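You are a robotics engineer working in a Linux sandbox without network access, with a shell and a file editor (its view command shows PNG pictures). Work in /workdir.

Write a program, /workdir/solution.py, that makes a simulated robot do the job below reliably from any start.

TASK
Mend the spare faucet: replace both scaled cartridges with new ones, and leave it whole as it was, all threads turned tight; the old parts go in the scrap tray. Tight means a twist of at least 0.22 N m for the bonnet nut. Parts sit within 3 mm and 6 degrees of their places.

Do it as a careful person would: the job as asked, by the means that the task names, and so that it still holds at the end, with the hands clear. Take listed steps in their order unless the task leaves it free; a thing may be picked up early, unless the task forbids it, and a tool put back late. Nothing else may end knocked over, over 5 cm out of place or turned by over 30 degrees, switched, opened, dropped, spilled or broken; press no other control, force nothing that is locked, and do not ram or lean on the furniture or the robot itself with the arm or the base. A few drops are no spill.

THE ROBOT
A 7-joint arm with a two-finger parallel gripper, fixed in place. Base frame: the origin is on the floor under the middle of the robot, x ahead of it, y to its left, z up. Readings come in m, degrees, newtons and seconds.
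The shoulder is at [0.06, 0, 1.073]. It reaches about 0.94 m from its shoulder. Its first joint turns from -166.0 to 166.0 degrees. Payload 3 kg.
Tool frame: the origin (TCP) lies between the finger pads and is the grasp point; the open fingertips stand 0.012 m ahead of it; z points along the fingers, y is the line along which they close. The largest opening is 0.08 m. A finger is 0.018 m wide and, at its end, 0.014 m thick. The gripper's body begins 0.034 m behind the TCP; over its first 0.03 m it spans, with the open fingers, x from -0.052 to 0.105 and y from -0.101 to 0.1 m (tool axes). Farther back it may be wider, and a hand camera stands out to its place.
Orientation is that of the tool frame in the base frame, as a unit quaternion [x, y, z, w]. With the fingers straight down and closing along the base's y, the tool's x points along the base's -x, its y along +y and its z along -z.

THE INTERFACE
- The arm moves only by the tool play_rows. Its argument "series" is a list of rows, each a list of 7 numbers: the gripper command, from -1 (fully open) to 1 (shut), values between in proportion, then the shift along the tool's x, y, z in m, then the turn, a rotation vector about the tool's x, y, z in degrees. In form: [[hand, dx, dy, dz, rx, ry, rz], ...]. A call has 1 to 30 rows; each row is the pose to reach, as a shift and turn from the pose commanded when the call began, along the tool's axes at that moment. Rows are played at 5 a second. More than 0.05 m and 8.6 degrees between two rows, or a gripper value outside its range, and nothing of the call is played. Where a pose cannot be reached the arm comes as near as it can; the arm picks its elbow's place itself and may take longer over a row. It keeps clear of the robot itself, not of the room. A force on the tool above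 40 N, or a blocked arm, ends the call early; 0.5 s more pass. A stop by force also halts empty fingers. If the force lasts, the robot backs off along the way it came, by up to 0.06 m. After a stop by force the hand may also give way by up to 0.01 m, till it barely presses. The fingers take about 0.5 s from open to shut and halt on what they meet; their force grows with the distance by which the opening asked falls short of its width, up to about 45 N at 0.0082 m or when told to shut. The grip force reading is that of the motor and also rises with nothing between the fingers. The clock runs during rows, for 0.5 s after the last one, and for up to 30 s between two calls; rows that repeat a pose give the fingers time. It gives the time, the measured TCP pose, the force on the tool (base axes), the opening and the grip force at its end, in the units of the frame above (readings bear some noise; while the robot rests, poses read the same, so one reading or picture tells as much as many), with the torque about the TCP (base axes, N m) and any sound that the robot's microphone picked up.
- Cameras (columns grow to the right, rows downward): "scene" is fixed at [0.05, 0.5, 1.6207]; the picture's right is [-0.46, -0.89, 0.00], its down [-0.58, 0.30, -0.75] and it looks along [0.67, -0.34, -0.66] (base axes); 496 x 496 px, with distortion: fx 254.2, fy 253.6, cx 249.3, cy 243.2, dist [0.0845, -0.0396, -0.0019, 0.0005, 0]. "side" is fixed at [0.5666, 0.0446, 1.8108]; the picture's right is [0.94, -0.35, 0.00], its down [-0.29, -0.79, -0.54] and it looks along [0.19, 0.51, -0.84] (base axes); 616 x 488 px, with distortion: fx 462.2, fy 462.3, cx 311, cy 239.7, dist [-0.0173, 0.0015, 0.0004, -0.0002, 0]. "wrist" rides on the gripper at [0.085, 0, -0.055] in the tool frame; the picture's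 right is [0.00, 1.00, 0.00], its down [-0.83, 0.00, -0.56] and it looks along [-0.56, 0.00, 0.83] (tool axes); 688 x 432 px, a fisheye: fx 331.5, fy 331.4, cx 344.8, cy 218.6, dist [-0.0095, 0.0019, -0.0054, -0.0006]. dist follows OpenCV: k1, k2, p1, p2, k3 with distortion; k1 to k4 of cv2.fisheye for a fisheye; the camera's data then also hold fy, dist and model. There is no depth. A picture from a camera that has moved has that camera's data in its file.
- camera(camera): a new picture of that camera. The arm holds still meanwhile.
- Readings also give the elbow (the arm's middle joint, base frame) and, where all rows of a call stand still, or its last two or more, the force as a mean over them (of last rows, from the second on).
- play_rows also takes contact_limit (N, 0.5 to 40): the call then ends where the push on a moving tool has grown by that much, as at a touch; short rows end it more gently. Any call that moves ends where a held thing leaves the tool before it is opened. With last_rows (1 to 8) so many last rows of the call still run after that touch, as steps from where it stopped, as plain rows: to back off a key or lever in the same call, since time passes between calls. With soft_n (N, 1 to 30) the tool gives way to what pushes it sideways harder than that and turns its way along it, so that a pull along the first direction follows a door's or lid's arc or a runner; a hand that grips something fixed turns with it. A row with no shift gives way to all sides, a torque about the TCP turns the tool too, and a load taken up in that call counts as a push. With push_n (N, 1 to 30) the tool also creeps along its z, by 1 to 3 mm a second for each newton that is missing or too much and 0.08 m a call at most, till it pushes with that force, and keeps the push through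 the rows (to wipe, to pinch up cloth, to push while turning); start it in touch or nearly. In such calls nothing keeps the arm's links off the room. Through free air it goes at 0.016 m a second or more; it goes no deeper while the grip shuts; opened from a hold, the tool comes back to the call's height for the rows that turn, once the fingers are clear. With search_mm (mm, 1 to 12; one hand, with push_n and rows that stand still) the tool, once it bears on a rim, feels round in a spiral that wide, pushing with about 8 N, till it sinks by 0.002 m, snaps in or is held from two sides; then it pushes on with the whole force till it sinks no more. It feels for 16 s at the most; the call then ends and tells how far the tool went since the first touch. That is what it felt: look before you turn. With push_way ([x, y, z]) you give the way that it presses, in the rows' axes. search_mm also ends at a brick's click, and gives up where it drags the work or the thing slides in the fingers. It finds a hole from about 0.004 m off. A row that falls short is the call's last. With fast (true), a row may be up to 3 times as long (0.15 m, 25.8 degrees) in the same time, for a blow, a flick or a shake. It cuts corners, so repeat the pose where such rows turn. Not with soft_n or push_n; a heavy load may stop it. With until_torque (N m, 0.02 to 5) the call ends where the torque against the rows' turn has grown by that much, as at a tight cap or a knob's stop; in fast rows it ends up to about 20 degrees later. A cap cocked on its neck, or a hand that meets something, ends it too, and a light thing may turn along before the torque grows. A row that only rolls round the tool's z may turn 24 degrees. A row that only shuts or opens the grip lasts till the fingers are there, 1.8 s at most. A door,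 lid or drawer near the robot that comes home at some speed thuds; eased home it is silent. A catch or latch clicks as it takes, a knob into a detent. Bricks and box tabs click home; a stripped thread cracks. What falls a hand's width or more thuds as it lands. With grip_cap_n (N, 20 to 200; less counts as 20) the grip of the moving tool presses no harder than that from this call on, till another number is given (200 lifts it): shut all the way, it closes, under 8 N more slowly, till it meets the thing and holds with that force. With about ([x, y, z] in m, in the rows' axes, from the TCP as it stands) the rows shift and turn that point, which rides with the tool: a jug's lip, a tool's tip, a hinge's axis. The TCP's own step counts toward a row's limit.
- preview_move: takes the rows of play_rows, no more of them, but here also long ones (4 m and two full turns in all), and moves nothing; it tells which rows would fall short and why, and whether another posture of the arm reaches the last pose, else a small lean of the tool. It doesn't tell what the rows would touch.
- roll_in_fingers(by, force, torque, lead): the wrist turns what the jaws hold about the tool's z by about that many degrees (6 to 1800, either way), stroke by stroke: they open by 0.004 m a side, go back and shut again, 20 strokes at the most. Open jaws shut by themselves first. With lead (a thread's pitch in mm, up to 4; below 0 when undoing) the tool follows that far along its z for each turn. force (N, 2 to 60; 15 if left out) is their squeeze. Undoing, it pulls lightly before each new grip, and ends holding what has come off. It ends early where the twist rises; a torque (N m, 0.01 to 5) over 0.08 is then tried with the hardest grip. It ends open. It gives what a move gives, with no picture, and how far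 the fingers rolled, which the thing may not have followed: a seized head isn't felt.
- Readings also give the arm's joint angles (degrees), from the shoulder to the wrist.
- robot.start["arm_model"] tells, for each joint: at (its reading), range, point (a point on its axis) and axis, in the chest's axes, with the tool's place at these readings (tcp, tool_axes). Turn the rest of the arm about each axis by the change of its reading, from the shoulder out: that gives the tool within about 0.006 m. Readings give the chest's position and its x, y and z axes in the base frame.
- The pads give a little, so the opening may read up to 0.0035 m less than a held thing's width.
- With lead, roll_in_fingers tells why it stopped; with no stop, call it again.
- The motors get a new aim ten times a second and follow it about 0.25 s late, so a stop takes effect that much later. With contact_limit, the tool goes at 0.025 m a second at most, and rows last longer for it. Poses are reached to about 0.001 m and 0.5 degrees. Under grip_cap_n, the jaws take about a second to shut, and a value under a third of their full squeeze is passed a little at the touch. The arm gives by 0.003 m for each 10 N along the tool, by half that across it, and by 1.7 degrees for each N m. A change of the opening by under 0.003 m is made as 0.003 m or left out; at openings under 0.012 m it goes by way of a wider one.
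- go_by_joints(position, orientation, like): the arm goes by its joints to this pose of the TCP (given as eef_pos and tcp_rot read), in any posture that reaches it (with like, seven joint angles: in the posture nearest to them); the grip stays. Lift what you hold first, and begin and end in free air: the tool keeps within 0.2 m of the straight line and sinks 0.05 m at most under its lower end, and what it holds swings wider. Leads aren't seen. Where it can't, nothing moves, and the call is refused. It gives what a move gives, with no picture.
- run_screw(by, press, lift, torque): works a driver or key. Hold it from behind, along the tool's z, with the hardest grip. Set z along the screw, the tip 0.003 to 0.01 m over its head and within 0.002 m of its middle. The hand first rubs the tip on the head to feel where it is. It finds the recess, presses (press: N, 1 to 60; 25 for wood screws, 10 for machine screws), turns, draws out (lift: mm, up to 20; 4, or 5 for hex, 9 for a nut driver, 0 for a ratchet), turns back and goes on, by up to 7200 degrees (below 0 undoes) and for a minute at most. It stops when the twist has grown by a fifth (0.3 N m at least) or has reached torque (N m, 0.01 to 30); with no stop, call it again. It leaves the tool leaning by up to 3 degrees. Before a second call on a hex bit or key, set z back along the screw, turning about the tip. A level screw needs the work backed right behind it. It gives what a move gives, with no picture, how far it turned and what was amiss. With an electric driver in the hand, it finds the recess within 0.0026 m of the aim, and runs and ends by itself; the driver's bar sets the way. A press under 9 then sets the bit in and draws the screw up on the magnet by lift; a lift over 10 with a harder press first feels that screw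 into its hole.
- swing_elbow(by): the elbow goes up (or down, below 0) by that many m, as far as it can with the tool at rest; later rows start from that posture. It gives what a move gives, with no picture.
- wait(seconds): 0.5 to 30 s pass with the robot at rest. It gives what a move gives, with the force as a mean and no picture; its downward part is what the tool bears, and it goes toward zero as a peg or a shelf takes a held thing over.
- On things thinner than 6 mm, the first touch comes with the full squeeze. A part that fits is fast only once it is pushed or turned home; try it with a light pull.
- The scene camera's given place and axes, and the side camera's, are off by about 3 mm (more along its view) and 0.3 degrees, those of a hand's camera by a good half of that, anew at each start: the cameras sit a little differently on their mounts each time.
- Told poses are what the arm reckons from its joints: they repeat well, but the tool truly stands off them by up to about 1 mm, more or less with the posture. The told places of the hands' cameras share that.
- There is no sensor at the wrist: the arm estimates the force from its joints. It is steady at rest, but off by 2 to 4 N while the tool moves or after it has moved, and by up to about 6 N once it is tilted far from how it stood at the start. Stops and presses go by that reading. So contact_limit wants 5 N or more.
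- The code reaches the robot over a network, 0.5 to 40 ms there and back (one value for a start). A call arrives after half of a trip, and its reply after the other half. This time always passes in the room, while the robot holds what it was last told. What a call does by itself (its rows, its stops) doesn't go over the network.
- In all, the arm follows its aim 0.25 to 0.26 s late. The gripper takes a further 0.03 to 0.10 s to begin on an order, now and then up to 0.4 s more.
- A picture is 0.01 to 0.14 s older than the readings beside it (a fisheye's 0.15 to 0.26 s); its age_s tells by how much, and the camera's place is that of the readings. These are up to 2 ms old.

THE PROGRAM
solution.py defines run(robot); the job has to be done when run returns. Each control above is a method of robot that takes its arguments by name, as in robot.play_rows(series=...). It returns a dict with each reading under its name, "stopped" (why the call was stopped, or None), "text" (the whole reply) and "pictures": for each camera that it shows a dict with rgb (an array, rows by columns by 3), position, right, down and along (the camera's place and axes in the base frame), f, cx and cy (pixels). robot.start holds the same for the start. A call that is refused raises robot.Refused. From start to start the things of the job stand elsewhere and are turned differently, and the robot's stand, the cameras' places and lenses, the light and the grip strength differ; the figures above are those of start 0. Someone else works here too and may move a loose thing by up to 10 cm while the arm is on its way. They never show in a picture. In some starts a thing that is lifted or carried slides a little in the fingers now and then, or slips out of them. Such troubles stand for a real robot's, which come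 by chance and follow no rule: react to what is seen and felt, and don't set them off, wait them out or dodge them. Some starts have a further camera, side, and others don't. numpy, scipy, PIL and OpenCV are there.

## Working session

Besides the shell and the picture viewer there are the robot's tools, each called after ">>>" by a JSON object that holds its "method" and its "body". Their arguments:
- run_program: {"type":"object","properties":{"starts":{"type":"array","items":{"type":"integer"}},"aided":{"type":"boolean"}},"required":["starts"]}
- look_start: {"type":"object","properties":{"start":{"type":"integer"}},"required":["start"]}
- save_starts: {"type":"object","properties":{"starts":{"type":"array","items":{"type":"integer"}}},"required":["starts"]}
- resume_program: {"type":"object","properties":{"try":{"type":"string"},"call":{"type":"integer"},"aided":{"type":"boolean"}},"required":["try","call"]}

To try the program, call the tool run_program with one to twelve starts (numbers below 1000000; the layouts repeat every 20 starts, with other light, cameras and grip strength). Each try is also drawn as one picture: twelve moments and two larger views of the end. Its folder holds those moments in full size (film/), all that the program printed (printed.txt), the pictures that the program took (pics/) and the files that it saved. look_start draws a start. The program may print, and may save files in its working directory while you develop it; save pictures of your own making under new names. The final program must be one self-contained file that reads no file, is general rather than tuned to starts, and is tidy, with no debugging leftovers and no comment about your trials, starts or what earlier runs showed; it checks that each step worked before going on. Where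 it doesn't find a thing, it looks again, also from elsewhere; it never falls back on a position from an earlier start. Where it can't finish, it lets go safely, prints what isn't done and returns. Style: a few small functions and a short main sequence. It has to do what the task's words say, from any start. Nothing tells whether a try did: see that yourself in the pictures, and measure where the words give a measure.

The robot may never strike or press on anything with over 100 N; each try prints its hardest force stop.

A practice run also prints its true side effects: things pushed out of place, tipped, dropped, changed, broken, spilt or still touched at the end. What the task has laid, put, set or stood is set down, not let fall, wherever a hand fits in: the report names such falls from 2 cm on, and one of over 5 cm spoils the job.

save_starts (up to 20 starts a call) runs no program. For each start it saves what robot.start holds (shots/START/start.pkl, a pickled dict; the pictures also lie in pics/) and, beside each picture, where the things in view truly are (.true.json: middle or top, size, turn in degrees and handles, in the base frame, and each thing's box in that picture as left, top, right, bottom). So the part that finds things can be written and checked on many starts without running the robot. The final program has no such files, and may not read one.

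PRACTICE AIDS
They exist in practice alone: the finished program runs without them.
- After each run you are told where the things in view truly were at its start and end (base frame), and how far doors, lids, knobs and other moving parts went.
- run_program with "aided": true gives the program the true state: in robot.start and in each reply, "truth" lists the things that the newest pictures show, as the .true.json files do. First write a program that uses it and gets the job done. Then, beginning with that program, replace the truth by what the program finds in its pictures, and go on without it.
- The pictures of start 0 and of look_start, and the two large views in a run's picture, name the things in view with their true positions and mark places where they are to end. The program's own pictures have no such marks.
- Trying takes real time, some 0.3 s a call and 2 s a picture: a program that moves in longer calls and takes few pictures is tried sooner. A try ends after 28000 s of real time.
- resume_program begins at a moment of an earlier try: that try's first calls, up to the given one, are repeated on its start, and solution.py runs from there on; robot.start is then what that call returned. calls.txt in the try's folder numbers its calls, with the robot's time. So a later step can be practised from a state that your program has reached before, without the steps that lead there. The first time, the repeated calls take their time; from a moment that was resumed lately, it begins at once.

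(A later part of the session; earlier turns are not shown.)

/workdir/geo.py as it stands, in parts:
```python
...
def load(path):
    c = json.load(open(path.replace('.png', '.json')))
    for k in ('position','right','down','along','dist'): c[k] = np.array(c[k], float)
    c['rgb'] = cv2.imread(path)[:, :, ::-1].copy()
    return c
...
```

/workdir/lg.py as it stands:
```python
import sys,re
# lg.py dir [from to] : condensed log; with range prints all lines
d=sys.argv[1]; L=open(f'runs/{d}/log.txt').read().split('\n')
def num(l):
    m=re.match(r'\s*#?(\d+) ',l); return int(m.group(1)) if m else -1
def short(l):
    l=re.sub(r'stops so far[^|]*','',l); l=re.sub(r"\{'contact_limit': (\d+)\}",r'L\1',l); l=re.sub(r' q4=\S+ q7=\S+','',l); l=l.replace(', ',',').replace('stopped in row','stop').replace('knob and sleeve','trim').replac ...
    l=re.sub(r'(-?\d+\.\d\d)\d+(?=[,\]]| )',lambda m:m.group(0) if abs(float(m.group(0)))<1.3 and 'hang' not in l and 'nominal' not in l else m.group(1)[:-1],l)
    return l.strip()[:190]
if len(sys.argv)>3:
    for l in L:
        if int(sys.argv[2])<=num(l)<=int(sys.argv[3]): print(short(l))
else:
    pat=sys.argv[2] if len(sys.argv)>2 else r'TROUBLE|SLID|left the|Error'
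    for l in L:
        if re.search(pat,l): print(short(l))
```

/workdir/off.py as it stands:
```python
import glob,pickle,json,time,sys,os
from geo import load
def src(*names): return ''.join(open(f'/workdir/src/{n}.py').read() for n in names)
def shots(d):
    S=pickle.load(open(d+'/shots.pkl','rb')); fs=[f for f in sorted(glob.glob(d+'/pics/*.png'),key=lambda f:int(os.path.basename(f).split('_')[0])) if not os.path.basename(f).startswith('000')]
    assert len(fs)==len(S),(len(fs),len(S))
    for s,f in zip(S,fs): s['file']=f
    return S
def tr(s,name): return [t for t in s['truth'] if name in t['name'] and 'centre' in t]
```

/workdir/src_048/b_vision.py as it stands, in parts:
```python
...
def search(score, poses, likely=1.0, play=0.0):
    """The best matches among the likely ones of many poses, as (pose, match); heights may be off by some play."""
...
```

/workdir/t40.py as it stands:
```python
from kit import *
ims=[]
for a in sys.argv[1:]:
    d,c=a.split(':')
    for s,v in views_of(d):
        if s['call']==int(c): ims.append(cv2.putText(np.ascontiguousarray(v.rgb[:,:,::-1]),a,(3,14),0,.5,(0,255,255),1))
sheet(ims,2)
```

```bash
cd /workdir && cat kit.py | head -50; python3 t40.py 048_start508:44 048_start508:201 048_start508:208 048_start508:210 048_start508:279 048_start508:309; ls -t v | head -2
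```

```text
from off import *
import re
exec(src('a_head','b_vision','c_arm','d_stereo','e_chart','f_bench','g_survey','h_fitter','i_main'))
from zoom import sheet
np.set_printoptions(suppress=True,linewidth=200,precision=3)
class SPY: tag=''
LOG=[]; LOUD=[False]
def say(*a):
    l=' '.join(str(np.round(x,3)) if isinstance(x,(np.ndarray,float,np.floating)) else str(x) for x in a); LOG.append(l)
    if LOUD[0]: print('   ',l)
terr=lambda *a:''; true=lambda n:[]
def bench(f):
    K=pickle.load(open(f,'rb')); b=Bench.__new__(Bench); feet=K['feet']; b.floor=feet[0,2]-KNOB.seat*MM
    b.parts=[Part(shape, np.r_[foot[:2], b.floor + shape.seat * MM]) for foot, trim in zip(feet, TRIMS) for shape in (BOSS, OLD, NUT, trim)]
    b.valves=[p for p in b.parts if p.shape is BOSS]
    away = depth_inside(relief(b.bars(b.parts)) == 0)
    b.around = (away < 0.3) & (np.linalg.norm(PLACES - SHOULDER[:2], axis=2) < 0.96)
    b.clutter=K['clutter'].astype(np.float32); b.bare=K['bare']; b.tray=K['tray']; b.parts+=[Part(NEW,f) for f in K['new']]
    b.panel=Panel.__new__(Panel); b.panel.__dict__=K['panel']; b.K=K
    i=int(re.findall(r'(\d+)(?:/keep)?\.pkl',f)[0])%20
    if not re.search(r'runs/0(4[2-9]|[5-9])',f): b.clutter=np.maximum(b.clutter,relief([Part(GLASS_BOWL,np.r_[pickle.load(open('v/bowls.pkl','rb'))[i],b.floor]).bar]))
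    return b
def views_of(d,pat=None):
    K=pickle.load(open(f'runs/{d}/keep.pkl','rb'))
    return [(s,View(load(s['file']),K['mount'])) for s in shots('runs/'+d) if s['camera']=='wrist' and (pat is None or re.search(pat,s['tag']))]
def draw(b,pts=None):
    h=b.heights(b.parts)-b.floor
    im=cv2.applyColorMap(np.uint8(np.clip(h/0.15,0,1)*255),cv2.COLORMAP_TURBO); im[(h<=0)]=(40,40,40); im[b.bare&(h<=0)]=(110,110,110)
    if b.tray is not None: im[b.tray&(h<0.03)]=(0,140,255)
    p=b.panel
    for u in np.linspace(0,p.LENGTH,30):
        for a in (0,0.2):
            i,j=cells(p.corner+u*p.up+a*p.across); im[i,j]=255
    if pts is not None:
        i,j=cells(pts); im[i,j]=(255,0,255)
    c=np.mean([v.foot for v in b.valves],0); i,j=cells(c)
    im=np.pad(im,((150,150),(150,150),(0,0)))[i+30:i+260,j:j+300][::-1,::-1]
    return cv2.resize(im,None,fx=2.5,fy=2.5,interpolation=cv2.INTER_NEAREST)
def zoom(v,c,shape=None,pose=None,half=0.03,size=350,txt=''):
    a=unit(c-v.eye); r=unit(np.cross(a,UP)); dn=np.cross(a,r); u=np.linspace(-half,half,size); P=c+u[None,:,None]*r+u[:,None,None]*dn
    im=cv2.remap(np.float32(v.rgb[:,:,::-1]),v.project(P).astype(np.float32),None,cv2.INTER_CUBIC); im=(255*(im.clip(0,255)/255.)**0.7).astype(np.uint8).copy()
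    if shape is not None:
        px,_,seen=outline(shape,v,np.array(pose,float)[None]); R=v.rays(px[0][seen[0]]); Q=v.eye+R*(((c-v.eye)@a)/(R@a))[:,None]-c
        for x,y in zip(Q@r,Q@dn): cv2.circle(im,(int((x+half)/2/half*size),int((y+half)/2/half*size)),1,(0,255,0),-1)
    cv2.putText(im,txt,(3,14),0,.5,(0,255,255),1)
    return im
a.png
mock17.txt
```

View /workdir/v/a.png

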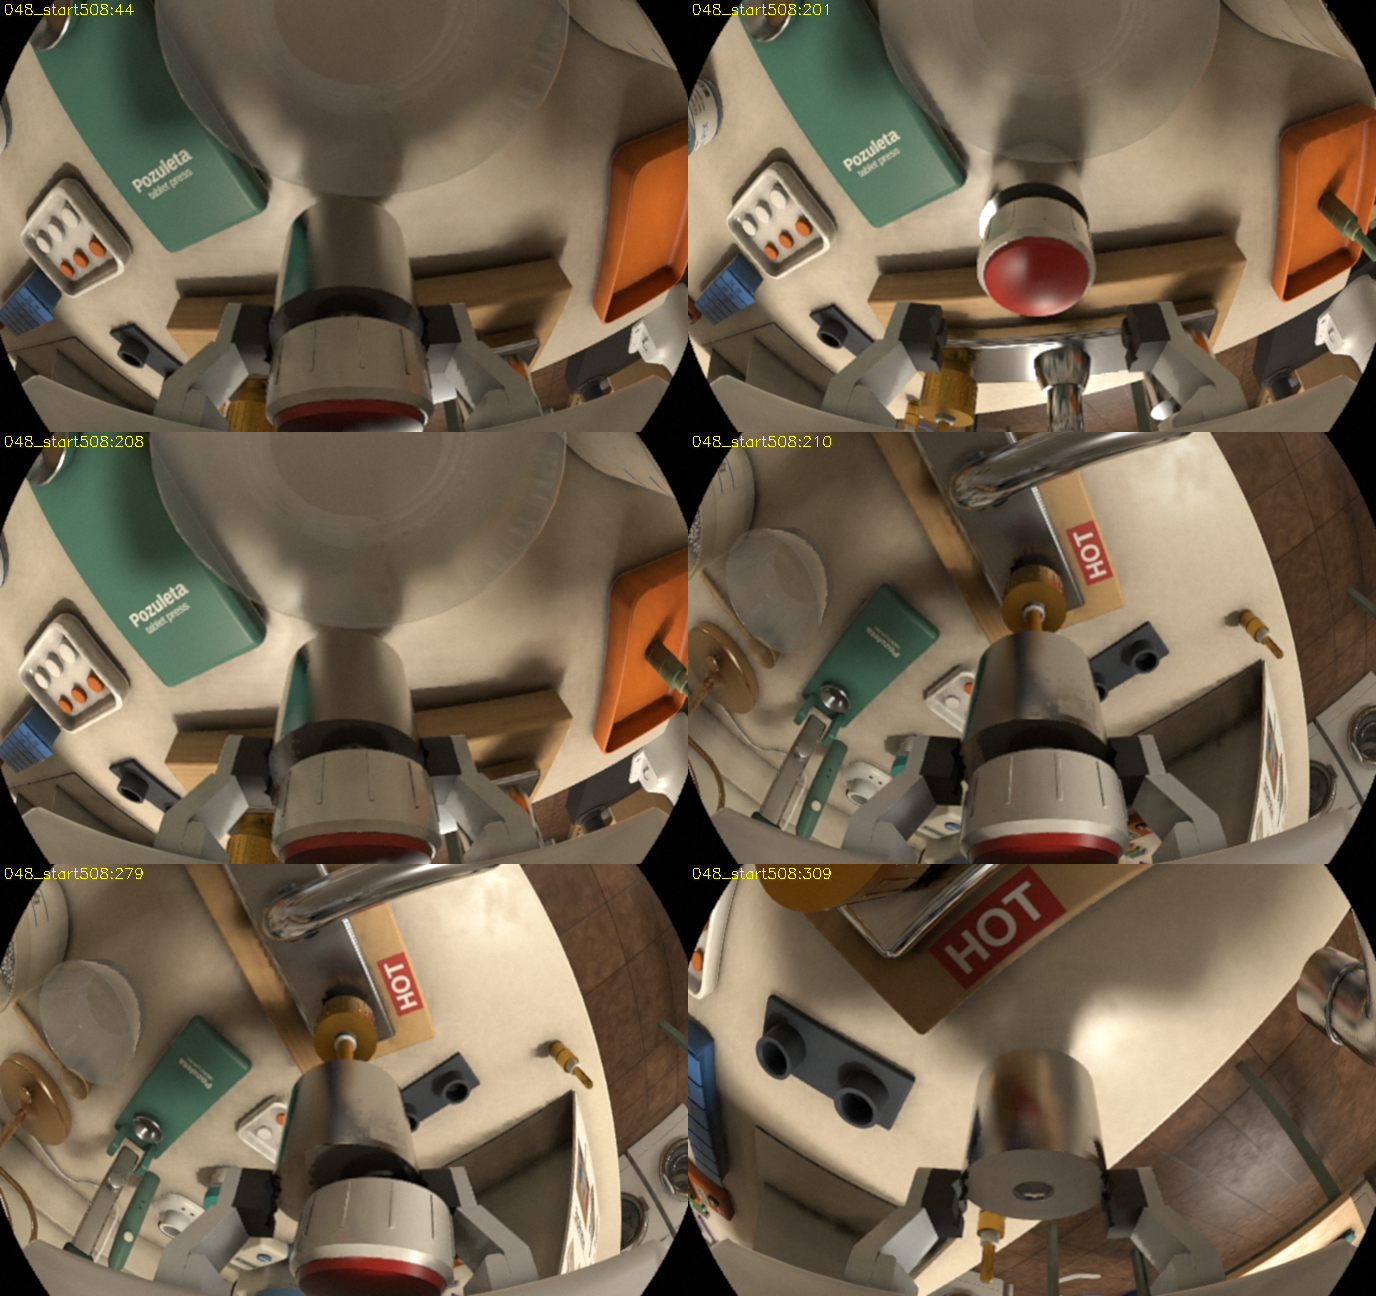

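```bash
cd /workdir && cat off.py | head -40; cat src/b_vision.py
```

```text
import glob,pickle,json,time,sys,os
from geo import load
def src(*names): return ''.join(open(f'/workdir/src/{n}.py').read() for n in names)
def shots(d):
    S=pickle.load(open(d+'/shots.pkl','rb')); fs=[f for f in sorted(glob.glob(d+'/pics/*.png'),key=lambda f:int(os.path.basename(f).split('_')[0])) if not os.path.basename(f).startswith('000')]
    assert len(fs)==len(S),(len(fs),len(S))
    for s,f in zip(S,fs): s['file']=f
    return S
def tr(s,name): return [t for t in s['truth'] if name in t['name'] and 'centre' in t]


# ------------------------------------------------------------------- seeing

class View:
    """A picture with its lens, corrected by the camera's mounting error."""

    def __init__(self, picture, mount=np.zeros(6)):
        self.picture = picture
        self.rgb = np.asarray(picture["rgb"], np.uint8)
        self.fisheye = picture.get("model") == "fisheye"
        self.dist = np.array(picture.get("dist", np.zeros(5)), float)
        self.focal = np.array([picture["f"], picture.get("fy", picture["f"])])
        self.centre = np.array([picture["cx"], picture["cy"]])
        self.remount(mount)

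    def remount(self, mount):
        axes = np.array([self.picture[k] for k in ("right", "down", "along")], float)
        self.eye = self.picture["position"] + mount[:3] @ axes
        self.axes = Rotation.from_rotvec(mount[3:]).as_matrix() @ axes

    def project(self, points):
        q = (points - self.eye.astype(points.dtype)) @ self.axes.T.astype(points.dtype)
        x, y, z, k = q[..., 0], q[..., 1], q[..., 2], self.dist.tolist()
        r = np.hypot(x, y) + 1e-9
        t = np.minimum(np.arctan2(r, z), 1.5 if self.fisheye else 1.0)
        t = t if self.fisheye else np.tan(t)
        t2 = t * t
        bend = k[0] + t2 * (k[1] + t2 * (k[2] + t2 * k[3] if self.fisheye else k[4]))
        s = t * (1 + t2 * bend) / r
        return np.stack([x * s, y * s], -1) * self.focal.astype(s.dtype) + self.centre.astype(s.dtype)

    def rays(self, pixels):
        lens = np.array([[self.focal[0], 0, self.centre[0]], [0, self.focal[1], self.centre[1]], [0, 0, 1]])
        undo = cv2.fisheye.undistortPoints if self.fisheye else cv2.undistortPoints
        flat = undo(np.array(pixels, float).reshape(-1, 1, 2), lens, self.dist)[:, 0]
        return np.c_[flat, np.ones(len(flat))] @ self.axes

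    def read(self, image, pixels):
        return cv2.remap(image, pixels.astype(np.float32), None, cv2.INTER_LINEAR)

    def grey(self):
        return self.rgb.mean(2, np.float32)

    @cached_property
    def smooth(self):
        return cv2.GaussianBlur(self.rgb, (0, 0), 0.8)

    @cached_property
    def chroma(self):
        image = cv2.GaussianBlur(np.float32(self.rgb), (0, 0), 0.8)
        return np.log((image[..., ::2] + 2) / (image[..., 1:2] + 2))

    @cached_property
    def sharp(self):
        """Edges as doubled directions, about 1 long on any clear edge."""
        image = cv2.GaussianBlur(np.sqrt(np.float32(self.rgb) / 255 + 0.02), (0, 0), 0.9)
        gx, gy = cv2.Sobel(image, -1, 1, 0) / 8, cv2.Sobel(image, -1, 0, 1) / 8
        xx, yy, xy = (gx * gx).sum(2), (gy * gy).sum(2), (gx * gy).sum(2)
        scale = 2 * cv2.GaussianBlur(xx + yy, (0, 0), 3) + 0.012 ** 2
        return np.dstack([xx - yy, 2 * xy]) / scale[..., None]

    @cached_property
    def soft(self):
        return 2 * cv2.GaussianBlur(self.sharp, (0, 0), 2.0)


def has_tint(chroma, tint):
    return np.hypot(*np.moveaxis((chroma - tint[:2]) / tint[2:], -1, 0)) < 1


def outline(shape, view, poses):
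    """Pixels, directions and visibility of a shape's edge points at many poses."""
    r, z, angle, face, kind = shape.edges
    ends, axes = (v[:, None].astype(np.float32) for v in shape.placed(poses))
    to_eye = view.eye.astype(np.float32) - ends
    near = square_to(to_eye, axes)
    side, away, above = np.cross(axes, near), (to_eye * near).sum(-1), (to_eye * axes).sum(-1)
    angle = np.where(kind == 2, angle * np.arccos(r / np.maximum(away, r)), angle)
    cos, sin = np.cos(angle)[..., None], np.sin(angle)[..., None]
    points = ends + z[:, None] * axes + r[:, None] * (cos * near + sin * side)
    along = np.where((kind == 2)[:, None], axes, cos * side - sin * near)
    pixels = view.project(points)
    seen = (face * (above - z) > 0) | ((kind != 1) & (away * cos[..., 0] > 0.99 * r))
    return pixels, unit(view.project(points + 0.0005 * along) - pixels), seen


def agreement(view, pixels, way, soft=False):
    """About 1 where the picture has an edge that runs the given way, else 0 or less."""
    edge = view.read(view.soft if soft else view.sharp, pixels)
    return edge[..., 0] * (way[..., 1] ** 2 - way[..., 0] ** 2) - 2 * edge[..., 1] * way[..., 0] * way[..., 1]


def better_half(scores):
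    """The mean over the better half of the views: the others may have the thing hidden."""
    return np.sort(scores, 0)[len(scores) // 2:].mean(0)


def edge_match(shape, views, poses, soft=False):
    """How well the pictures' edges follow the shape at each pose: about 0 for none, 1 for all."""
    def score(view, some):
        pixels, way, seen = outline(shape, view, some)
        return (agreement(view, pixels, way, soft) * seen).sum(1) / seen.sum(1)
    return better_half([in_batches(partial(score, view), poses) for view in views])


def read_core(shape, view, image, poses):
    """What an image shows at points inside the shape, at each pose."""
    def read(some):
        ends, axes = shape.placed(some)
        side = pointing(some[:, 3] + 90, 90)
        points = [ends + MM * (z * axes + r * (np.cos(a) * side + np.sin(a) * np.cross(axes, side)))
                  for r, z in shape.core for a in np.arange(6) * np.pi / 3]
        return view.read(image, view.project(np.stack(points, 1)))
    return in_batches(read, poses)


def tint_match(shape, views, poses):
    """The share of the shape that shows its colour, at each pose."""
    return better_half([has_tint(read_core(shape, view, view.chroma, poses), shape.tint).mean(1) for view in views])


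def novelty(shape, views, earlier, poses):
    """The share of the shape that looks different from earlier pictures, at each pose."""
    def shades(view):
        return np.log(np.float32(read_core(shape, view, view.smooth, poses)) + 25)
    changes = (shades(now) - shades(then) for now, then in zip(views, earlier))
    return better_half([(np.abs(change).max(2) > 0.13).mean(1) for change in changes])


def blobs(view, tint):
    """Rays through the patches of one colour."""
    mask = has_tint(view.chroma, tint) & (view.rgb.max(2) > 35)
    _, _, stats, middles = cv2.connectedComponentsWithStats(mask.astype(np.uint8))
    middles = middles[1:][stats[1:, cv2.CC_STAT_AREA] > 12]
    return view.rays(middles) if len(middles) else []


def upright(places):
    return np.concatenate([places, 0 * places[..., :2]], -1)


def find_knobs(views):
    """The feet of the cold and the hot knob: a blue and a red cap, level and rightly spaced."""
    pairs = []
    for view in views:
        for blue in blobs(view, BLUE):
            for red in blobs(view, RED):
                rays = np.array([blue / -blue[2], red / -red[2]])
                feet = view.eye + rays * KNOB_SPACING / np.linalg.norm(rays[0] - rays[1]) - KNOB.length * UP
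                if max(blue[2], red[2]) < 0 and slack(upright(feet)).min() > -0.1 and feet[:, 2].min() > 0.7:
                    pairs.append(feet)
    if not pairs:
        return None, 0
    shifts = grid(span(0.009, 0.003), span(0.009, 0.003), [0.0])
    scores = np.zeros((len(views), 2, len(pairs)))
    for v, view in enumerate(views):
        for k, knob in enumerate(KNOBS):
            poses = upright((np.array(pairs)[:, k, None] + shifts).reshape(-1, 3))
            match = tint_match(knob, [view], poses) * edge_match(knob, [view], poses, soft=True)
            scores[v, k] = match.reshape(len(pairs), -1).max(1)
    total = scores.sum(0).min(0)
    return pairs[total.argmax()], total.max()


def climb(score, start, steps, rounds=40):
    """The nearby maximum of a score that takes many points at once."""
    moves = grid(*[[0, -step, step] if step else [0] for step in steps])
    best = np.array(start, float)
    for scale in (1, 0.5, 0.25, 0.125):
        for _ in range(rounds):
            scores = score(best + moves * scale)
            best = best + moves[scores.argmax()] * scale
            if scores.argmax() == 0:
                break
    return best, scores.max()


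def fit(shape, views, pose, reach):
    """The pose near a given one, and at its height, at which a shape matches best; and how well."""
    lying, score = pose[4] == 90, partial(edge_match, shape, views)
    poses = pose + grid(span(reach, 0.001), span(reach, 0.001), [0], span(24 * lying, 8), [0])
    return climb(score, poses[score(poses).argmax()], [0.0005, 0.0005, 0, 2 * lying, 0])


def likeliest(poses, likely, least, most):
    """At most so many of the poses that are likely enough, and at least one."""
    return poses[np.argsort(-likely)[:np.clip((likely > least).sum(), 1, most)]]


def search(score, poses, likely=1.0, play=0.0):
    """The best matches among the likely ones of many poses, as (pose, match); heights may be off by some play."""
    likely = np.broadcast_to(likely, len(poses))
    poses, likely, found = poses[likely > 0.4], likely[likely > 0.4], []
    scores = score(poses, soft=True) * likely if len(poses) else []
    while len(poses) and len(found) < 5:
        best = poses[scores.argmax()]
        found.append(climb(score, best, [0.002, 0.002, play, 6 * (best[4] == 90), 0], 3))
        apart = np.linalg.norm((poses - best) / [0.02, 0.02, 0.02, 60, 60], axis=1) > 1
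        poses, scores = poses[apart], scores[apart]
    return found


def calibrate(views, feet, rise=None):
    """The wrist camera's mounting error and both knobs' feet, from how the knobs look in many views."""
    sights = []
    for view in views:
        for k, foot in enumerate(feet):
            seen, match = fit(KNOBS[k], [view], upright(foot), 0.012)
            if match > 0.3 and tint_match(KNOBS[k], [view], seen[None])[0] > 0.6:
                sights.append((view, k, view.project(seen[:3] + 0.031 * UP)))
    if len(sights) < 8:
        raise Trouble("the knobs do not show in enough pictures")

    def errors(x):
        for view in views:
            view.remount(x[:6])
        caps = np.c_[x[6:10].reshape(2, 2), [x[10] + 0.031] * 2]
        known = 0 if rise is None else (x[10] - rise) / 0.0001
        return np.r_[np.concatenate([view.project(caps[k]) - pixel for view, k, pixel in sights]) / 0.5,
                     x[:3] / 0.003, x[3:6] / 0.003, known]
    x = least_squares(errors, np.r_[np.zeros(6), feet[:, :2].ravel(), feet[0, 2]], loss="soft_l1", x_scale=0.001).x
    errors(x)
    return x[:6], np.c_[x[6:10].reshape(2, 2), [x[10]] * 2]
```

```bash
cd /workdir && python3 - <<'E'
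import glob,pickle,numpy as np,re
np.set_printoptions(suppress=True,linewidth=200,precision=1)
for f in sorted(glob.glob('runs/0[34]*_*/shots.pkl'))[-60:]:
    S=pickle.load(open(f,'rb')); out=[]
    for s in S:
        m=re.search(r'(\w+) (hot|cold) knob and',s['tag'])
        if not m or not s['truth']: continue
        k=[t for t in s['truth'] if t['name']==m.group(2)+' knob']; sl=[t for t in s['truth'] if 'sleeve' in t['name']]
        if not k or not sl: continue
        k=np.array(k[0]['centre']); c=min((np.array(t['centre']) for t in sl),key=lambda c:np.linalg.norm(c-k))
        out.append(f"{m.group(1)[0]}{np.linalg.norm((k-c)[:2])*1000:.1f}")
    if out: print(f[5:-10],' '.join(out[:14]))
E
python3 lg.py 048_start506 'TROUBLE|found|grip hot|spot hot|SLID|hang hot|felt|see hot|grip sl|top' | cut -c1-200 | head -50
```

```text
040_start0 g0.0 l1.0 s1.0
040_start1 g0.0 l0.0 s0.0
040_start2 g0.0 l1.4 s1.0
040_start3 g0.0 l1.4 s0.0 g1.0 l1.0 o1.4
040_start4 g0.0 l1.0 s1.0
040_start5 g0.0 l0.0 s0.0
040_start6 g0.0 l1.0 s1.4
040_start7 g0.0 l0.0 s1.0 g1.4 l1.4 o0.0
040_start8 g0.0 l0.0 s0.0
040_start9 g0.0 l0.0 s0.0
042_start1 g0.0 l1.4 s1.0 g1.0 l1.0 o1.4
042_start10 g1.0 l2.2 s1.4
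042_start11 g0.0 l1.4 s1.4 g1.4 l1.4 o1.0
042_start12 g0.0 l1.0 s0.0 g1.0 l1.4 o1.4
042_start15 g0.0 l1.0 s0.0
042_start2 g0.0 l1.4 s1.4 g2.2 l1.4 s1.0
042_start5 g0.0 l1.0 s1.0
042_start6 g0.0 l1.4 s1.4 g1.4 l1.4 o1.4
31 [34.8]  n=3 L6 p=[0.5755,0.4013,0.997] yaw=144.7 lean=-0.0 F=[-1.9,0.6,0.5] Mz=0.22 w=0.0 gf=21.7 stop 2: TOUCH
#32 [36] grip hot trim [0.5514,0.5487,0.9535,48.1,0.0] 5 part [0.5514,0.5487,0.906,0.0,0.0]
#35 [54] see hot trim [0.5514,0.5488,0.906,0.0,0.0] moved [0.0625,0.1875] match 0.7185
#41 [63] hang hot trim [0.1,1.5,0.8] 0.4067
#41 [63] spot hot trim [0.4725,0.6775,0.86,32.9,0.1629] room 5 t0
#44 [72] hang hot trim [0.0,1.5,0.75] 0.454
47 [76.0] set hot trim n=6 L5 p=[0.4724,0.6777,0.9072] yaw=32.7 lean=0.1 F=[-0.9,0.1,0.8] Mz=0.12 w=0.0467 gf=28.2 stop 4: TOUCH
96 [173.8] set bonnet nut n=6 L5 p=[0.6679,0.5196,0.886] yaw=177.5 lean=-0.1 F=[-0.1,-0.2,1.3] Mz=0.1 w=0.0354 gf=27.8 stop 5: TOUCH
#115 [207] SLID
122 [224.8] set scaled n=6 L5 p=[0.555,0.2431,0.9215] yaw=42.1 lean=0.5 F=[0.3,0.9,0.0] Mz=0.07 w=0.0078 gf=28.5 stop 4: TOUCH
139 [251.5] offer new n=6 L8 p=[0.5516,0.5487,0.9742] yaw=135.6 lean=-24.4 F=[1.1,1.3,-3.5] Mz=0.44 w=0.0078 gf=28.2 stop 5: TOUCH
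140 [253.1] offer new n=5 L8 p=[0.5512,0.5488,0.9735] yaw=135.1 lean=-24.3 F=[1.3,0.1,-0.5] Mz=0.35 w=0.0078 gf=28.0 stop 4: TOUCH
149 [267.9] push n=3 L6 p=[0.5503,0.5488,0.9863] yaw=134.9 lean=0.0 F=[-0.5,-0.3,4.8] Mz=-0.02 w=0.0 gf=21.5 stop 2: TOUCH
150 [272.6] push n=25 L25 p=[0.5512,0.5489,0.9865] yaw=135.0 lean=0.0 F=[-0.8,-0.4,3.3] Mz=0.06 w=0.0 gf=22.0 stop 21: TOUCH
#152 [274] top new 0.0004
165 [295.4] offer bonnet nut n=7 L6 p=[0.5509,0.5491,0.9512] yaw=117.1 lean=0.6 F=[-0.6,-0.2,0.0] Mz=0.11 w=0.0352 gf=27.4 stop 6: TOUCH
166 [296.5] offer bonnet nut n=5 L6 p=[0.5509,0.5491,0.9512] yaw=117.1 lean=0.2 F=[-0.4,0.5,-0.2] Mz=0.08 w=0.0352 gf=27.6 stop 3: TOUCH
195 [366.6] screw n=15 {'until_torque': 0.25} p=[0.5509,0.549,0.9435] yaw=67.2 lean=-0.1 F=[-1.8,0.1,0.8] Mz=-0.13 w=0.0345 gf=28.0 stop 12: the torque grew by the amount asked; the commande
#200 [372] grip hot trim [0.4725,0.6775,0.9075,32.7,0.0] 5 part [0.4725,0.6775,0.86,32.7,0.0]
#203 [377] see hot trim [0.4719,0.6775,0.86,32.7,0.0] moved [-0.625,0.0] match 0.8471
#208 [385] TROUBLE lift hot trim the part has shifted in the fingers
#209 [386] spot hot trim [0.48,0.64,0.86,77.7,-0.1553] room 5 t0
#211 [390] hang hot trim [0.0,13.0,0.3] 0.3142
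#211 [390] SLID
214 [393.9] set hot trim n=6 L5 p=[0.48,0.6401,0.9108] yaw=77.5 lean=-0.0 F=[0.1,0.8,-0.7] Mz=0.07 w=0.0432 gf=27.9 stop 4: TOUCH
#241 [428] found hot trim
#241 [428] found sleeve [0.4735,0.677,0.86,0.0,0.0,0.945] [0.473,0.6763,0.8615,0.0,180.0,0.6852] [0.4715,0.6755,0.8607,59.25,90.0,0.4207] [0.4742,0.6815,0.8574,172.5,90.0,0.3957]
#241 [428] found hot knob [0.4827,0.6198,0.8615,279.75,90.0,0.62] [0.484,0.6135,0.8622,105.75,90.0,0.5905] [0.4875,0.5945,0.8619,0.0,0.0,0.3069] [0.5438,0.2187,0.8592,39.0,90.0,0.2882]
#241 [428] grip sleeve [0.4735,0.677,0.896,83.5,0.0] 4 part [0.4735,0.677,0.86,0.0,0.0]
256 [481.2] offer sleeve n=7 L8 p=[0.5509,0.5489,0.9417] yaw=83.5 lean=-0.7 F=[-1.2,0.1,0.7] Mz=0.25 w=0.0479 gf=28.1 stop 7: TOUCH
#258 [484] grip hot knob [0.4819,0.6247,0.8819,99.75,-15.0] 3 part [0.4827,0.6198,0.86,279.75,90.0]
#261 [489] see hot knob [0.4817,0.6218,0.86,278.75,90.0] moved [-1.0625,2.0] match 0.5043
#267 [497] spot hot knob [0.4725,0.655,0.86,188.4,45.0] room 5 t0
272 [508.9] set hot knob n=5 L5 p=[0.4705,0.6547,0.8752] yaw=-172.0 lean=45.1 F=[-1.6,-0.7,1.4] Mz=0.21 w=0.0432 gf=28.2 stop 5: TOUCH
#274 [511] grip hot knob [0.4634,0.6536,0.884,103.1,0.0] 5 part [0.4634,0.6536,0.86,188.1,0.0]
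#278 [521] see hot knob [0.4778,0.6536,0.86,188.1,0.0] moved [14.4,0.0] match 0.2317
#278 [521] grip hot knob [0.4778,0.6536,0.884,98.1,0.0] 4 part [0.4778,0.6536,0.86,188.1,0.0]
#281 [523] see hot knob [0.4779,0.6541,0.86,188.1,0.0] moved [0.0625,0.5] match 0.2394
#288 [531] hang hot knob [0.6,1.3,0.8] 0.104
#290 [536] hang hot knob [0.6,3.3,1.8] 0.2158
292 [539.8] offer hot knob n=6 L8 p=[0.552,0.5519,0.9937] yaw=8.8 lean=0.4 F=[-0.7,2.0,1.0] Mz=0.18 w=0.0449 gf=27.8 stop 5: TOUCH
293 [541.3] offer hot knob n=5 L8 p=[0.5515,0.5504,0.9939] yaw=8.9 lean=-0.0 F=[0.1,2.9,0.9] Mz=-0.09 w=0.0449 gf=28.2 stop 4: TOUCH
#296 [544] hang hot knob [0.1,3.1,2.5] 0.1996
298 [547.4] offer hot knob n=6 L8 p=[0.5516,0.5513,0.9932] yaw=8.4 lean=-0.1 F=[1.0,0.6,1.4] Mz=0.14 w=0.0449 gf=27.5 stop 5: TOUCH
299 [548.9] offer hot knob n=5 L8 p=[0.5519,0.551,0.9935] yaw=8.9 lean=0.1 F=[0.0,2.2,1.3] Mz=-0.01 w=0.0449 gf=27.9 stop 4: TOUCH
#302 [551] hang hot knob [0.3,3.0,1.3] 0.1929
305 [556.0] offer hot knob n=6 L8 p=[0.5498,0.5511,0.994] yaw=9.1 lean=-0.3 F=[0.9,2.7,0.7] Mz=0.12 w=0.0449 gf=27.9 stop 5: TOUCH
306 [557.5] offer hot knob n=5 L8 p=[0.5499,0.5513,0.9939] yaw=8.8 lean=-0.3 F=[-0.4,2.8,-0.3] Mz=0.27 w=0.0449 gf=27.9 stop 4: TOUCH
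#309 [560] hang hot knob [0.5,3.1,1.75] 0.1904
311 [563.6] offer hot knob n=6 L8 p=[0.5536,0.5511,0.993] yaw=8.8 lean=0.2 F=[0.6,2.2,-0.1] Mz=0.01 w=0.0449 gf=28.0 stop 5: TOUCH
```

```bash
cd /workdir && python3 lg.py 048_start506 203 216 | cut -c1-200; python3 lg.py 048_start506 '^ *#.*(TROUBLE|found hot|grip hot|spot hot|SLID|hang hot|felt|see hot|gap|top hot)' | sed -n '30,90p' | cut -c1-130; python3 t40.py 048_start506:211 048_start506:261 048_start506:278 048_start506:288 048_start508:41 048_start508:375
```

```text
#203 [377] see hot trim [0.4719,0.6775,0.86,32.7,0.0] moved [-0.625,0.0] match 0.8471
204 [377.8] grasp hot trim n=2 L12 p=[0.4718,0.6774,0.9568] yaw=32.8 lean=-0.1 F=[-1.1,0.6,0.1] Mz=0.13 w=0.0605 gf=0.0
205 [380.9] grasp hot trim n=6 L8 p=[0.4721,0.678,0.9082] yaw=32.8 lean=-0.2 F=[-0.9,0.1,-1.4] Mz=0.22 w=0.0605 gf=0.1
206 [382.4] grasp hot trim n=1  p=[0.472,0.678,0.9082] yaw=32.8 lean=-0.2 F=[-0.9,0.5,-1.3] Mz=0.22 w=0.0467 gf=27.6
207 [383.7] lift hot trim n=2 L35 p=[0.4717,0.6778,0.9198] yaw=32.8 lean=-0.1 F=[-1.3,0.8,-1.5] Mz=0.1 w=0.0432 gf=28.1
208 [384.8] lift hot trim n=3  p=[0.4722,0.6776,0.9397] yaw=32.8 lean=-0.1 F=[-0.7,1.6,-0.8] Mz=0.12 w=0.0432 gf=28.2
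#208 [385] TROUBLE lift hot trim the part has shifted in the fingers
209 [385.7] recover n=2  p=[0.4724,0.6776,0.9407] yaw=32.8 lean=-0.1 F=[-0.6,1.6,-1.0] Mz=0.04 w=0.0432 gf=27.6
#209 [386] spot hot trim [0.48,0.64,0.86,77.7,-0.1553] room 5 t0
210 [389.6] set hot trim n=8  p=[0.4794,0.6402,0.9415] yaw=77.5 lean=-0.0 F=[-0.7,-0.1,-0.7] Mz=0.08 w=0.0432 gf=28.0
#211 [390] nominal [0.4,-0.0,9.7] -0.1
#211 [390] hang hot trim [0.0,13.0,0.3] 0.3142
#211 [390] SLID
212 [390.9] set hot trim n=2 L12 p=[0.4806,0.6403,0.9298] yaw=78.0 lean=-0.0 F=[0.1,-0.3,-0.6] Mz=-0.05 w=0.0432 gf=27.4
213 [391.8] set hot trim n=2 L12 p=[0.4799,0.6408,0.9297] yaw=78.0 lean=-0.2 F=[-0.2,-0.3,-0.8] Mz=0.04 w=0.0432 gf=27.6
214 [393.9] set hot trim n=6 L5 p=[0.48,0.6401,0.9108] yaw=77.5 lean=-0.0 F=[0.1,0.8,-0.7] Mz=0.07 w=0.0432 gf=27.9 stop 4: TOUCH
#214 [394] gap [-0.073,-0.2367,-10.4]
215 [394.9] set hot trim n=1  p=[0.4799,0.6402,0.9108] yaw=77.5 lean=-0.0 F=[0.0,0.8,-0.9] Mz=0.08 w=0.0602 gf=0.2
216 [396.4] set hot trim n=5  p=[0.4799,0.6402,0.965] yaw=77.5 lean=-0.0 F=[-0.9,0.5,0.3] Mz=0.13 w=0.0602 gf=0.1
#288 [531] hang hot knob [0.6,1.3,0.8] 0.104
#290 [536] hang hot knob [0.6,3.3,1.8] 0.2158
#293 [541] gap [-0.0606,0.3575,18.6]
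#296 [544] hang hot knob [0.1,3.1,2.5] 0.1996
#299 [549] gap [0.2144,0.9575,18.2]
#302 [551] hang hot knob [0.3,3.0,1.3] 0.1929
#306 [558] gap [0.0036,1.5,18.6]
#309 [560] hang hot knob [0.5,3.1,1.75] 0.1904
#312 [565] gap [0.2126,0.3658,17.8]
#313 [566] TROUBLE offer hot knob the hot knob does not go on
#314 [567] spot hot knob [0.4725,0.6325,0.86,-6.6,0.0984] room 4 t0
#316 [573] hang hot knob [-0.0,3.3,1.0] 0.1332
#319 [577] gap [0.328,-0.3916,-0.4]
#347 [613] found hot knob [0.4785,0.6212,0.8667,0.0,0.0,0.564] [0.4793,0.625,0.86,-6.5,0.0,0.551] [0.4843,0.6252,0.8619,0.0,180.0,
#347 [613] grip hot knob [0.4785,0.6212,0.8907,-31.5,0.0] 5 part [0.4785,0.6212,0.8667,0.0,0.0]
#351 [648] see hot knob [0.4711,0.6341,0.8667,0.0,0.0] moved [-7.3,12.8] match 0.1778
#351 [648] TROUBLE grasp hot knob the hot knob is not where it was
#378 [681] found hot knob [0.4786,0.6212,0.8667,0.0,0.0,0.5791] [0.4785,0.6213,0.8664,0.0,0.0,0.5648] [0.4843,0.625,0.8619,0.0,180
#378 [681] grip hot knob [0.4786,0.6212,0.8907,98.4,0.0] 5 part [0.4786,0.6212,0.8667,0.0,0.0]
#381 [714] see hot knob [0.4767,0.6301,0.8667,0.0,0.0] moved [-1.8,8.9] match 0.2996
#381 [714] grip hot knob [0.4767,0.6301,0.8907,88.4,0.0] 5 part [0.4767,0.6301,0.8667,0.0,0.0]
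#384 [717] see hot knob [0.4789,0.6263,0.8667,0.0,0.0] moved [2.1,-3.8] match 0.2841
#391 [725] hang hot knob [-0.4,-2.3,0.3] 0.1413
#393 [729] hang hot knob [0.1,9.5,1.75] 0.193
#398 [737] gap [-0.41,-0.3655,25.25]
#401 [739] hang hot knob [-0.5,3.0,5.1] 0.1972
#404 [744] gap [0.215,0.447,24.55]
#407 [746] hang hot knob [0.1,3.5,10.75] 0.2456
#411 [752] gap [0.4021,-0.2354,24.95]
#414 [754] hang hot knob [-0.0,2.9,6.25] 0.2063
#419 [761] gap [-0.2222,-0.3457,24.05]
#420 [762] TROUBLE offer hot knob the hot knob does not go on
#421 [763] spot hot knob [0.4725,0.6325,0.86,88.8,-0.2442] room 5 t0
#423 [769] hang hot knob [-0.5,1.8,24.6] 0.4533
#423 [769] SLID
#426 [775] gap [-18.4,-28.5,5.85]
#454 [810] found hot knob [0.4533,0.6053,0.86,0.0,0.0,0.7893] [0.4525,0.6023,0.8581,75.75,90.0,0.511] [0.4568,0.6245,0.8649,260.25
#454 [810] grip hot knob [0.4533,0.6053,0.884,113.8,0.0] 5 part [0.4533,0.6053,0.86,0.0,0.0]
#457 [839] see hot knob [0.4523,0.6058,0.86,0.0,0.0] moved [-0.9375,0.5] match 0.5982
#464 [848] hang hot knob [-0.0,-0.0,-0.1] 0.5528
#466 [852] hang hot knob [0.25,0.1,0.0] 0.5675
#469 [857] gap [0.2315,-0.8829,0.9]
#478 [870] top hot knob 0.0
#493 [895] gap [0.1298,0.4642,0.3]
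#540 [989] gap [-0.0721,-0.1871,-0.5]
#563 [1027] gap [0.1998,-0.2018,-0.1]
#581 [1050] gap [-0.1876,-0.2251,6.3]
#608 [1096] gap [-0.6227,0.811,5.5]
#658 [1206] gap [0.3894,-0.0281,0.3]
```

View /workdir/v/a.png

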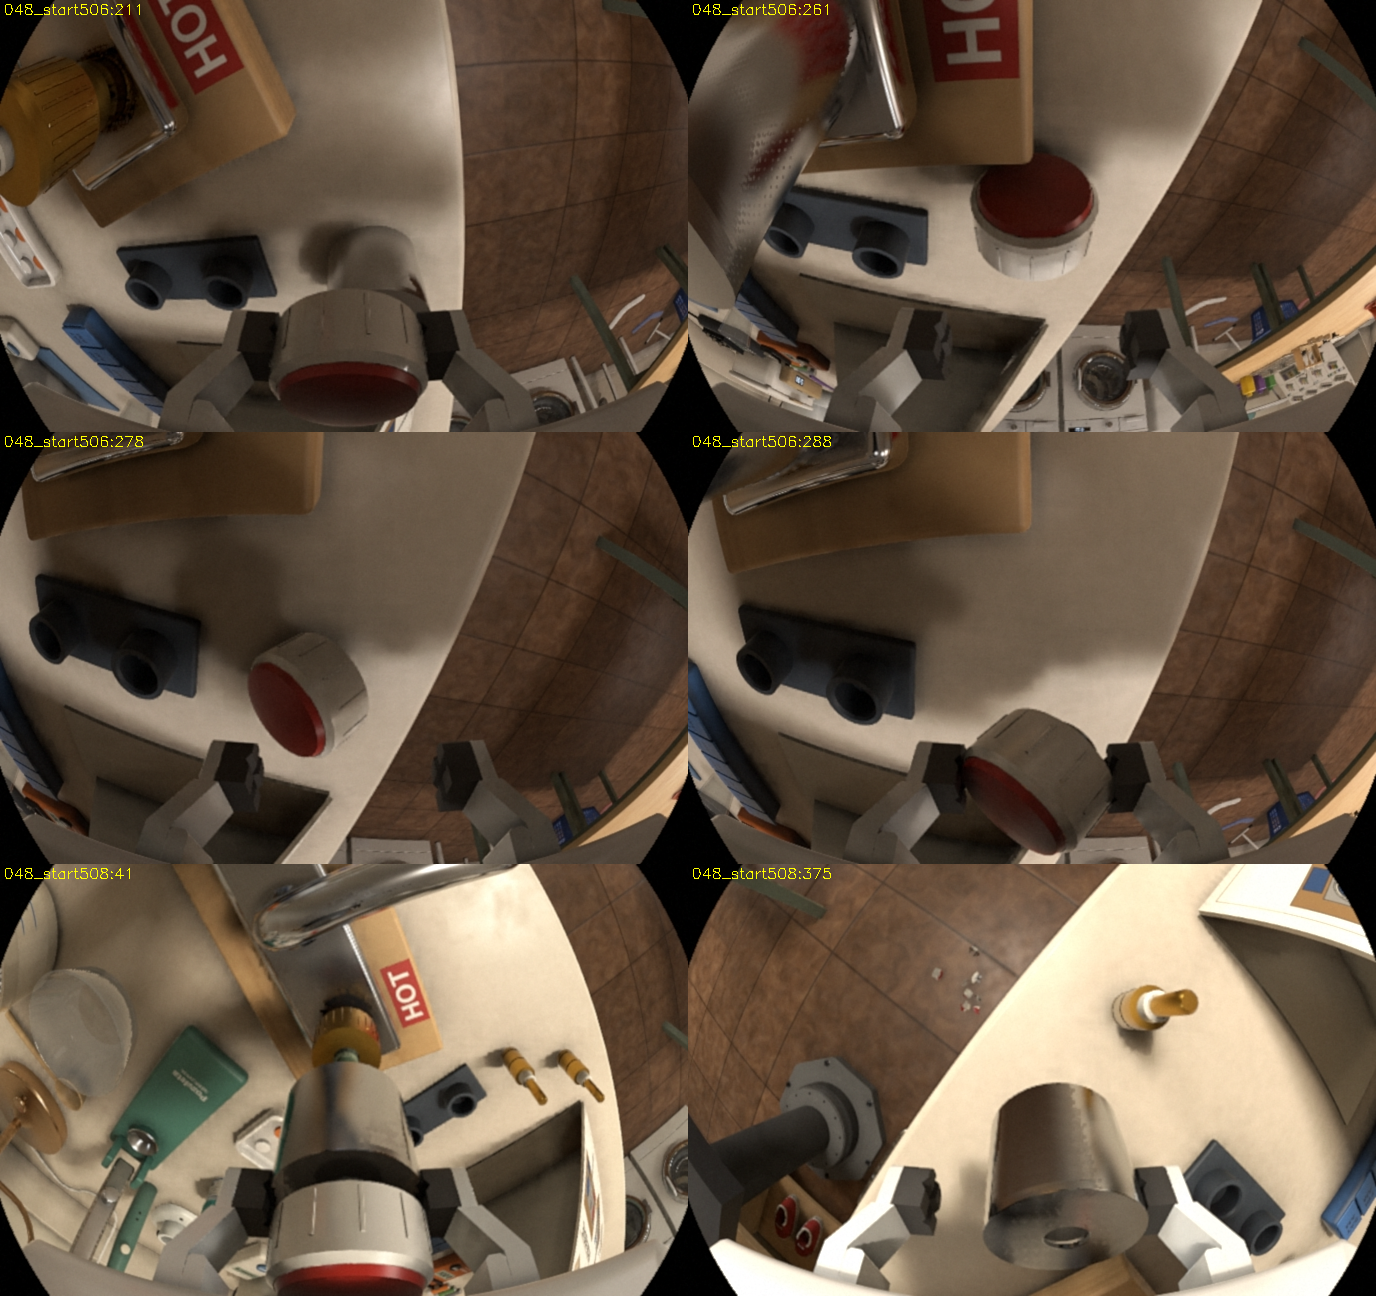

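```bash
cd /workdir && ls runs | cut -c1-3 | uniq -c | tr '\n' ' '; echo; for d in runs/00[1-9]_* runs/01[0-9]_*; do echo "$d $(wc -l < $d/solution.py) $(grep -c -i trim $d/solution.py) $(grep -c -i sleeve $d/solution.py) $(wc -l < $d/printed.txt)"; done | head -30; cat slides.py
```

```text
      1 002       1 003       1 004       1 005       1 006       1 007       1 008       1 009       1 010       1 011       1 012       1 013       1 014       1 015       1 016       1 017       1 018       1 020       4 021       4 022       1 023       1 024       1 025       3 026       9 027       8 028       6 029       1 030       4 031       1 032       1 033      12 034       1 035       2 036      12 037      12 038      12 039      10 040       8 041       8 042       1 043       1 044       1 045       1 046       1 047      10 048 
runs/002_start0 50 0 0 20
runs/003_start18 49 0 0 11
runs/004_start18 56 0 1 55
runs/005_start18 77 0 2 62
runs/006_start18 66 0 5 46
runs/007_start18 63 0 3 16
runs/008_start18 79 0 1 37
runs/009_start18 68 0 1 43
runs/010_start18 77 0 1 55
runs/011_start18 88 0 1 18
runs/012_start18 76 0 1 23
runs/013_start18 79 0 1 20
runs/014_start18 78 0 1 41
runs/015_start18 73 0 1 30
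runs/016_start18 76 0 7 17
runs/017_start18 76 0 2 20
runs/018_start18 76 0 1 32
import pickle,glob,numpy as np,os,sys
from scipy.spatial.transform import Rotation as R
for d in sorted(sum([glob.glob(f'/workdir/runs/{p}*') for p in sys.argv[1:]],[])):
    S=pickle.load(open(d+'/shots.pkl','rb')); out=[]; n=0
    for s in S:
        w=s['tag'].split(' ')
        if w[0] in('lift','set','offer'):
            key={'new':'brass','hot':'sleeve','cold':'sleeve'}.get(w[1],w[1]); n+=w[0]=='lift'
            c=[t for t in s['truth'] if 'centre' in t and key in t['name']]
            if not c: continue
            t=min(c,key=lambda t:np.linalg.norm(np.array(t['centre'])-s['at']))
            rel=(np.array(t['centre'])-s['at'])*1000; dz=-rel[2]-dict(brass=23,scaled=23,sleeve=25.5,bonnet=12.5)[key]
            if abs(dz)>2.5 or np.hypot(*rel[:2])>3 or t['tilt']>3: out.append(f"{s['call']}{w[0][0]}-{key[:3]}:xy{np.hypot(*rel[:2]):.0f},z{dz:.0f},t{t['tilt']}")
    print(os.path.basename(d)[9:],n,'lifts',' '.join(out))
```

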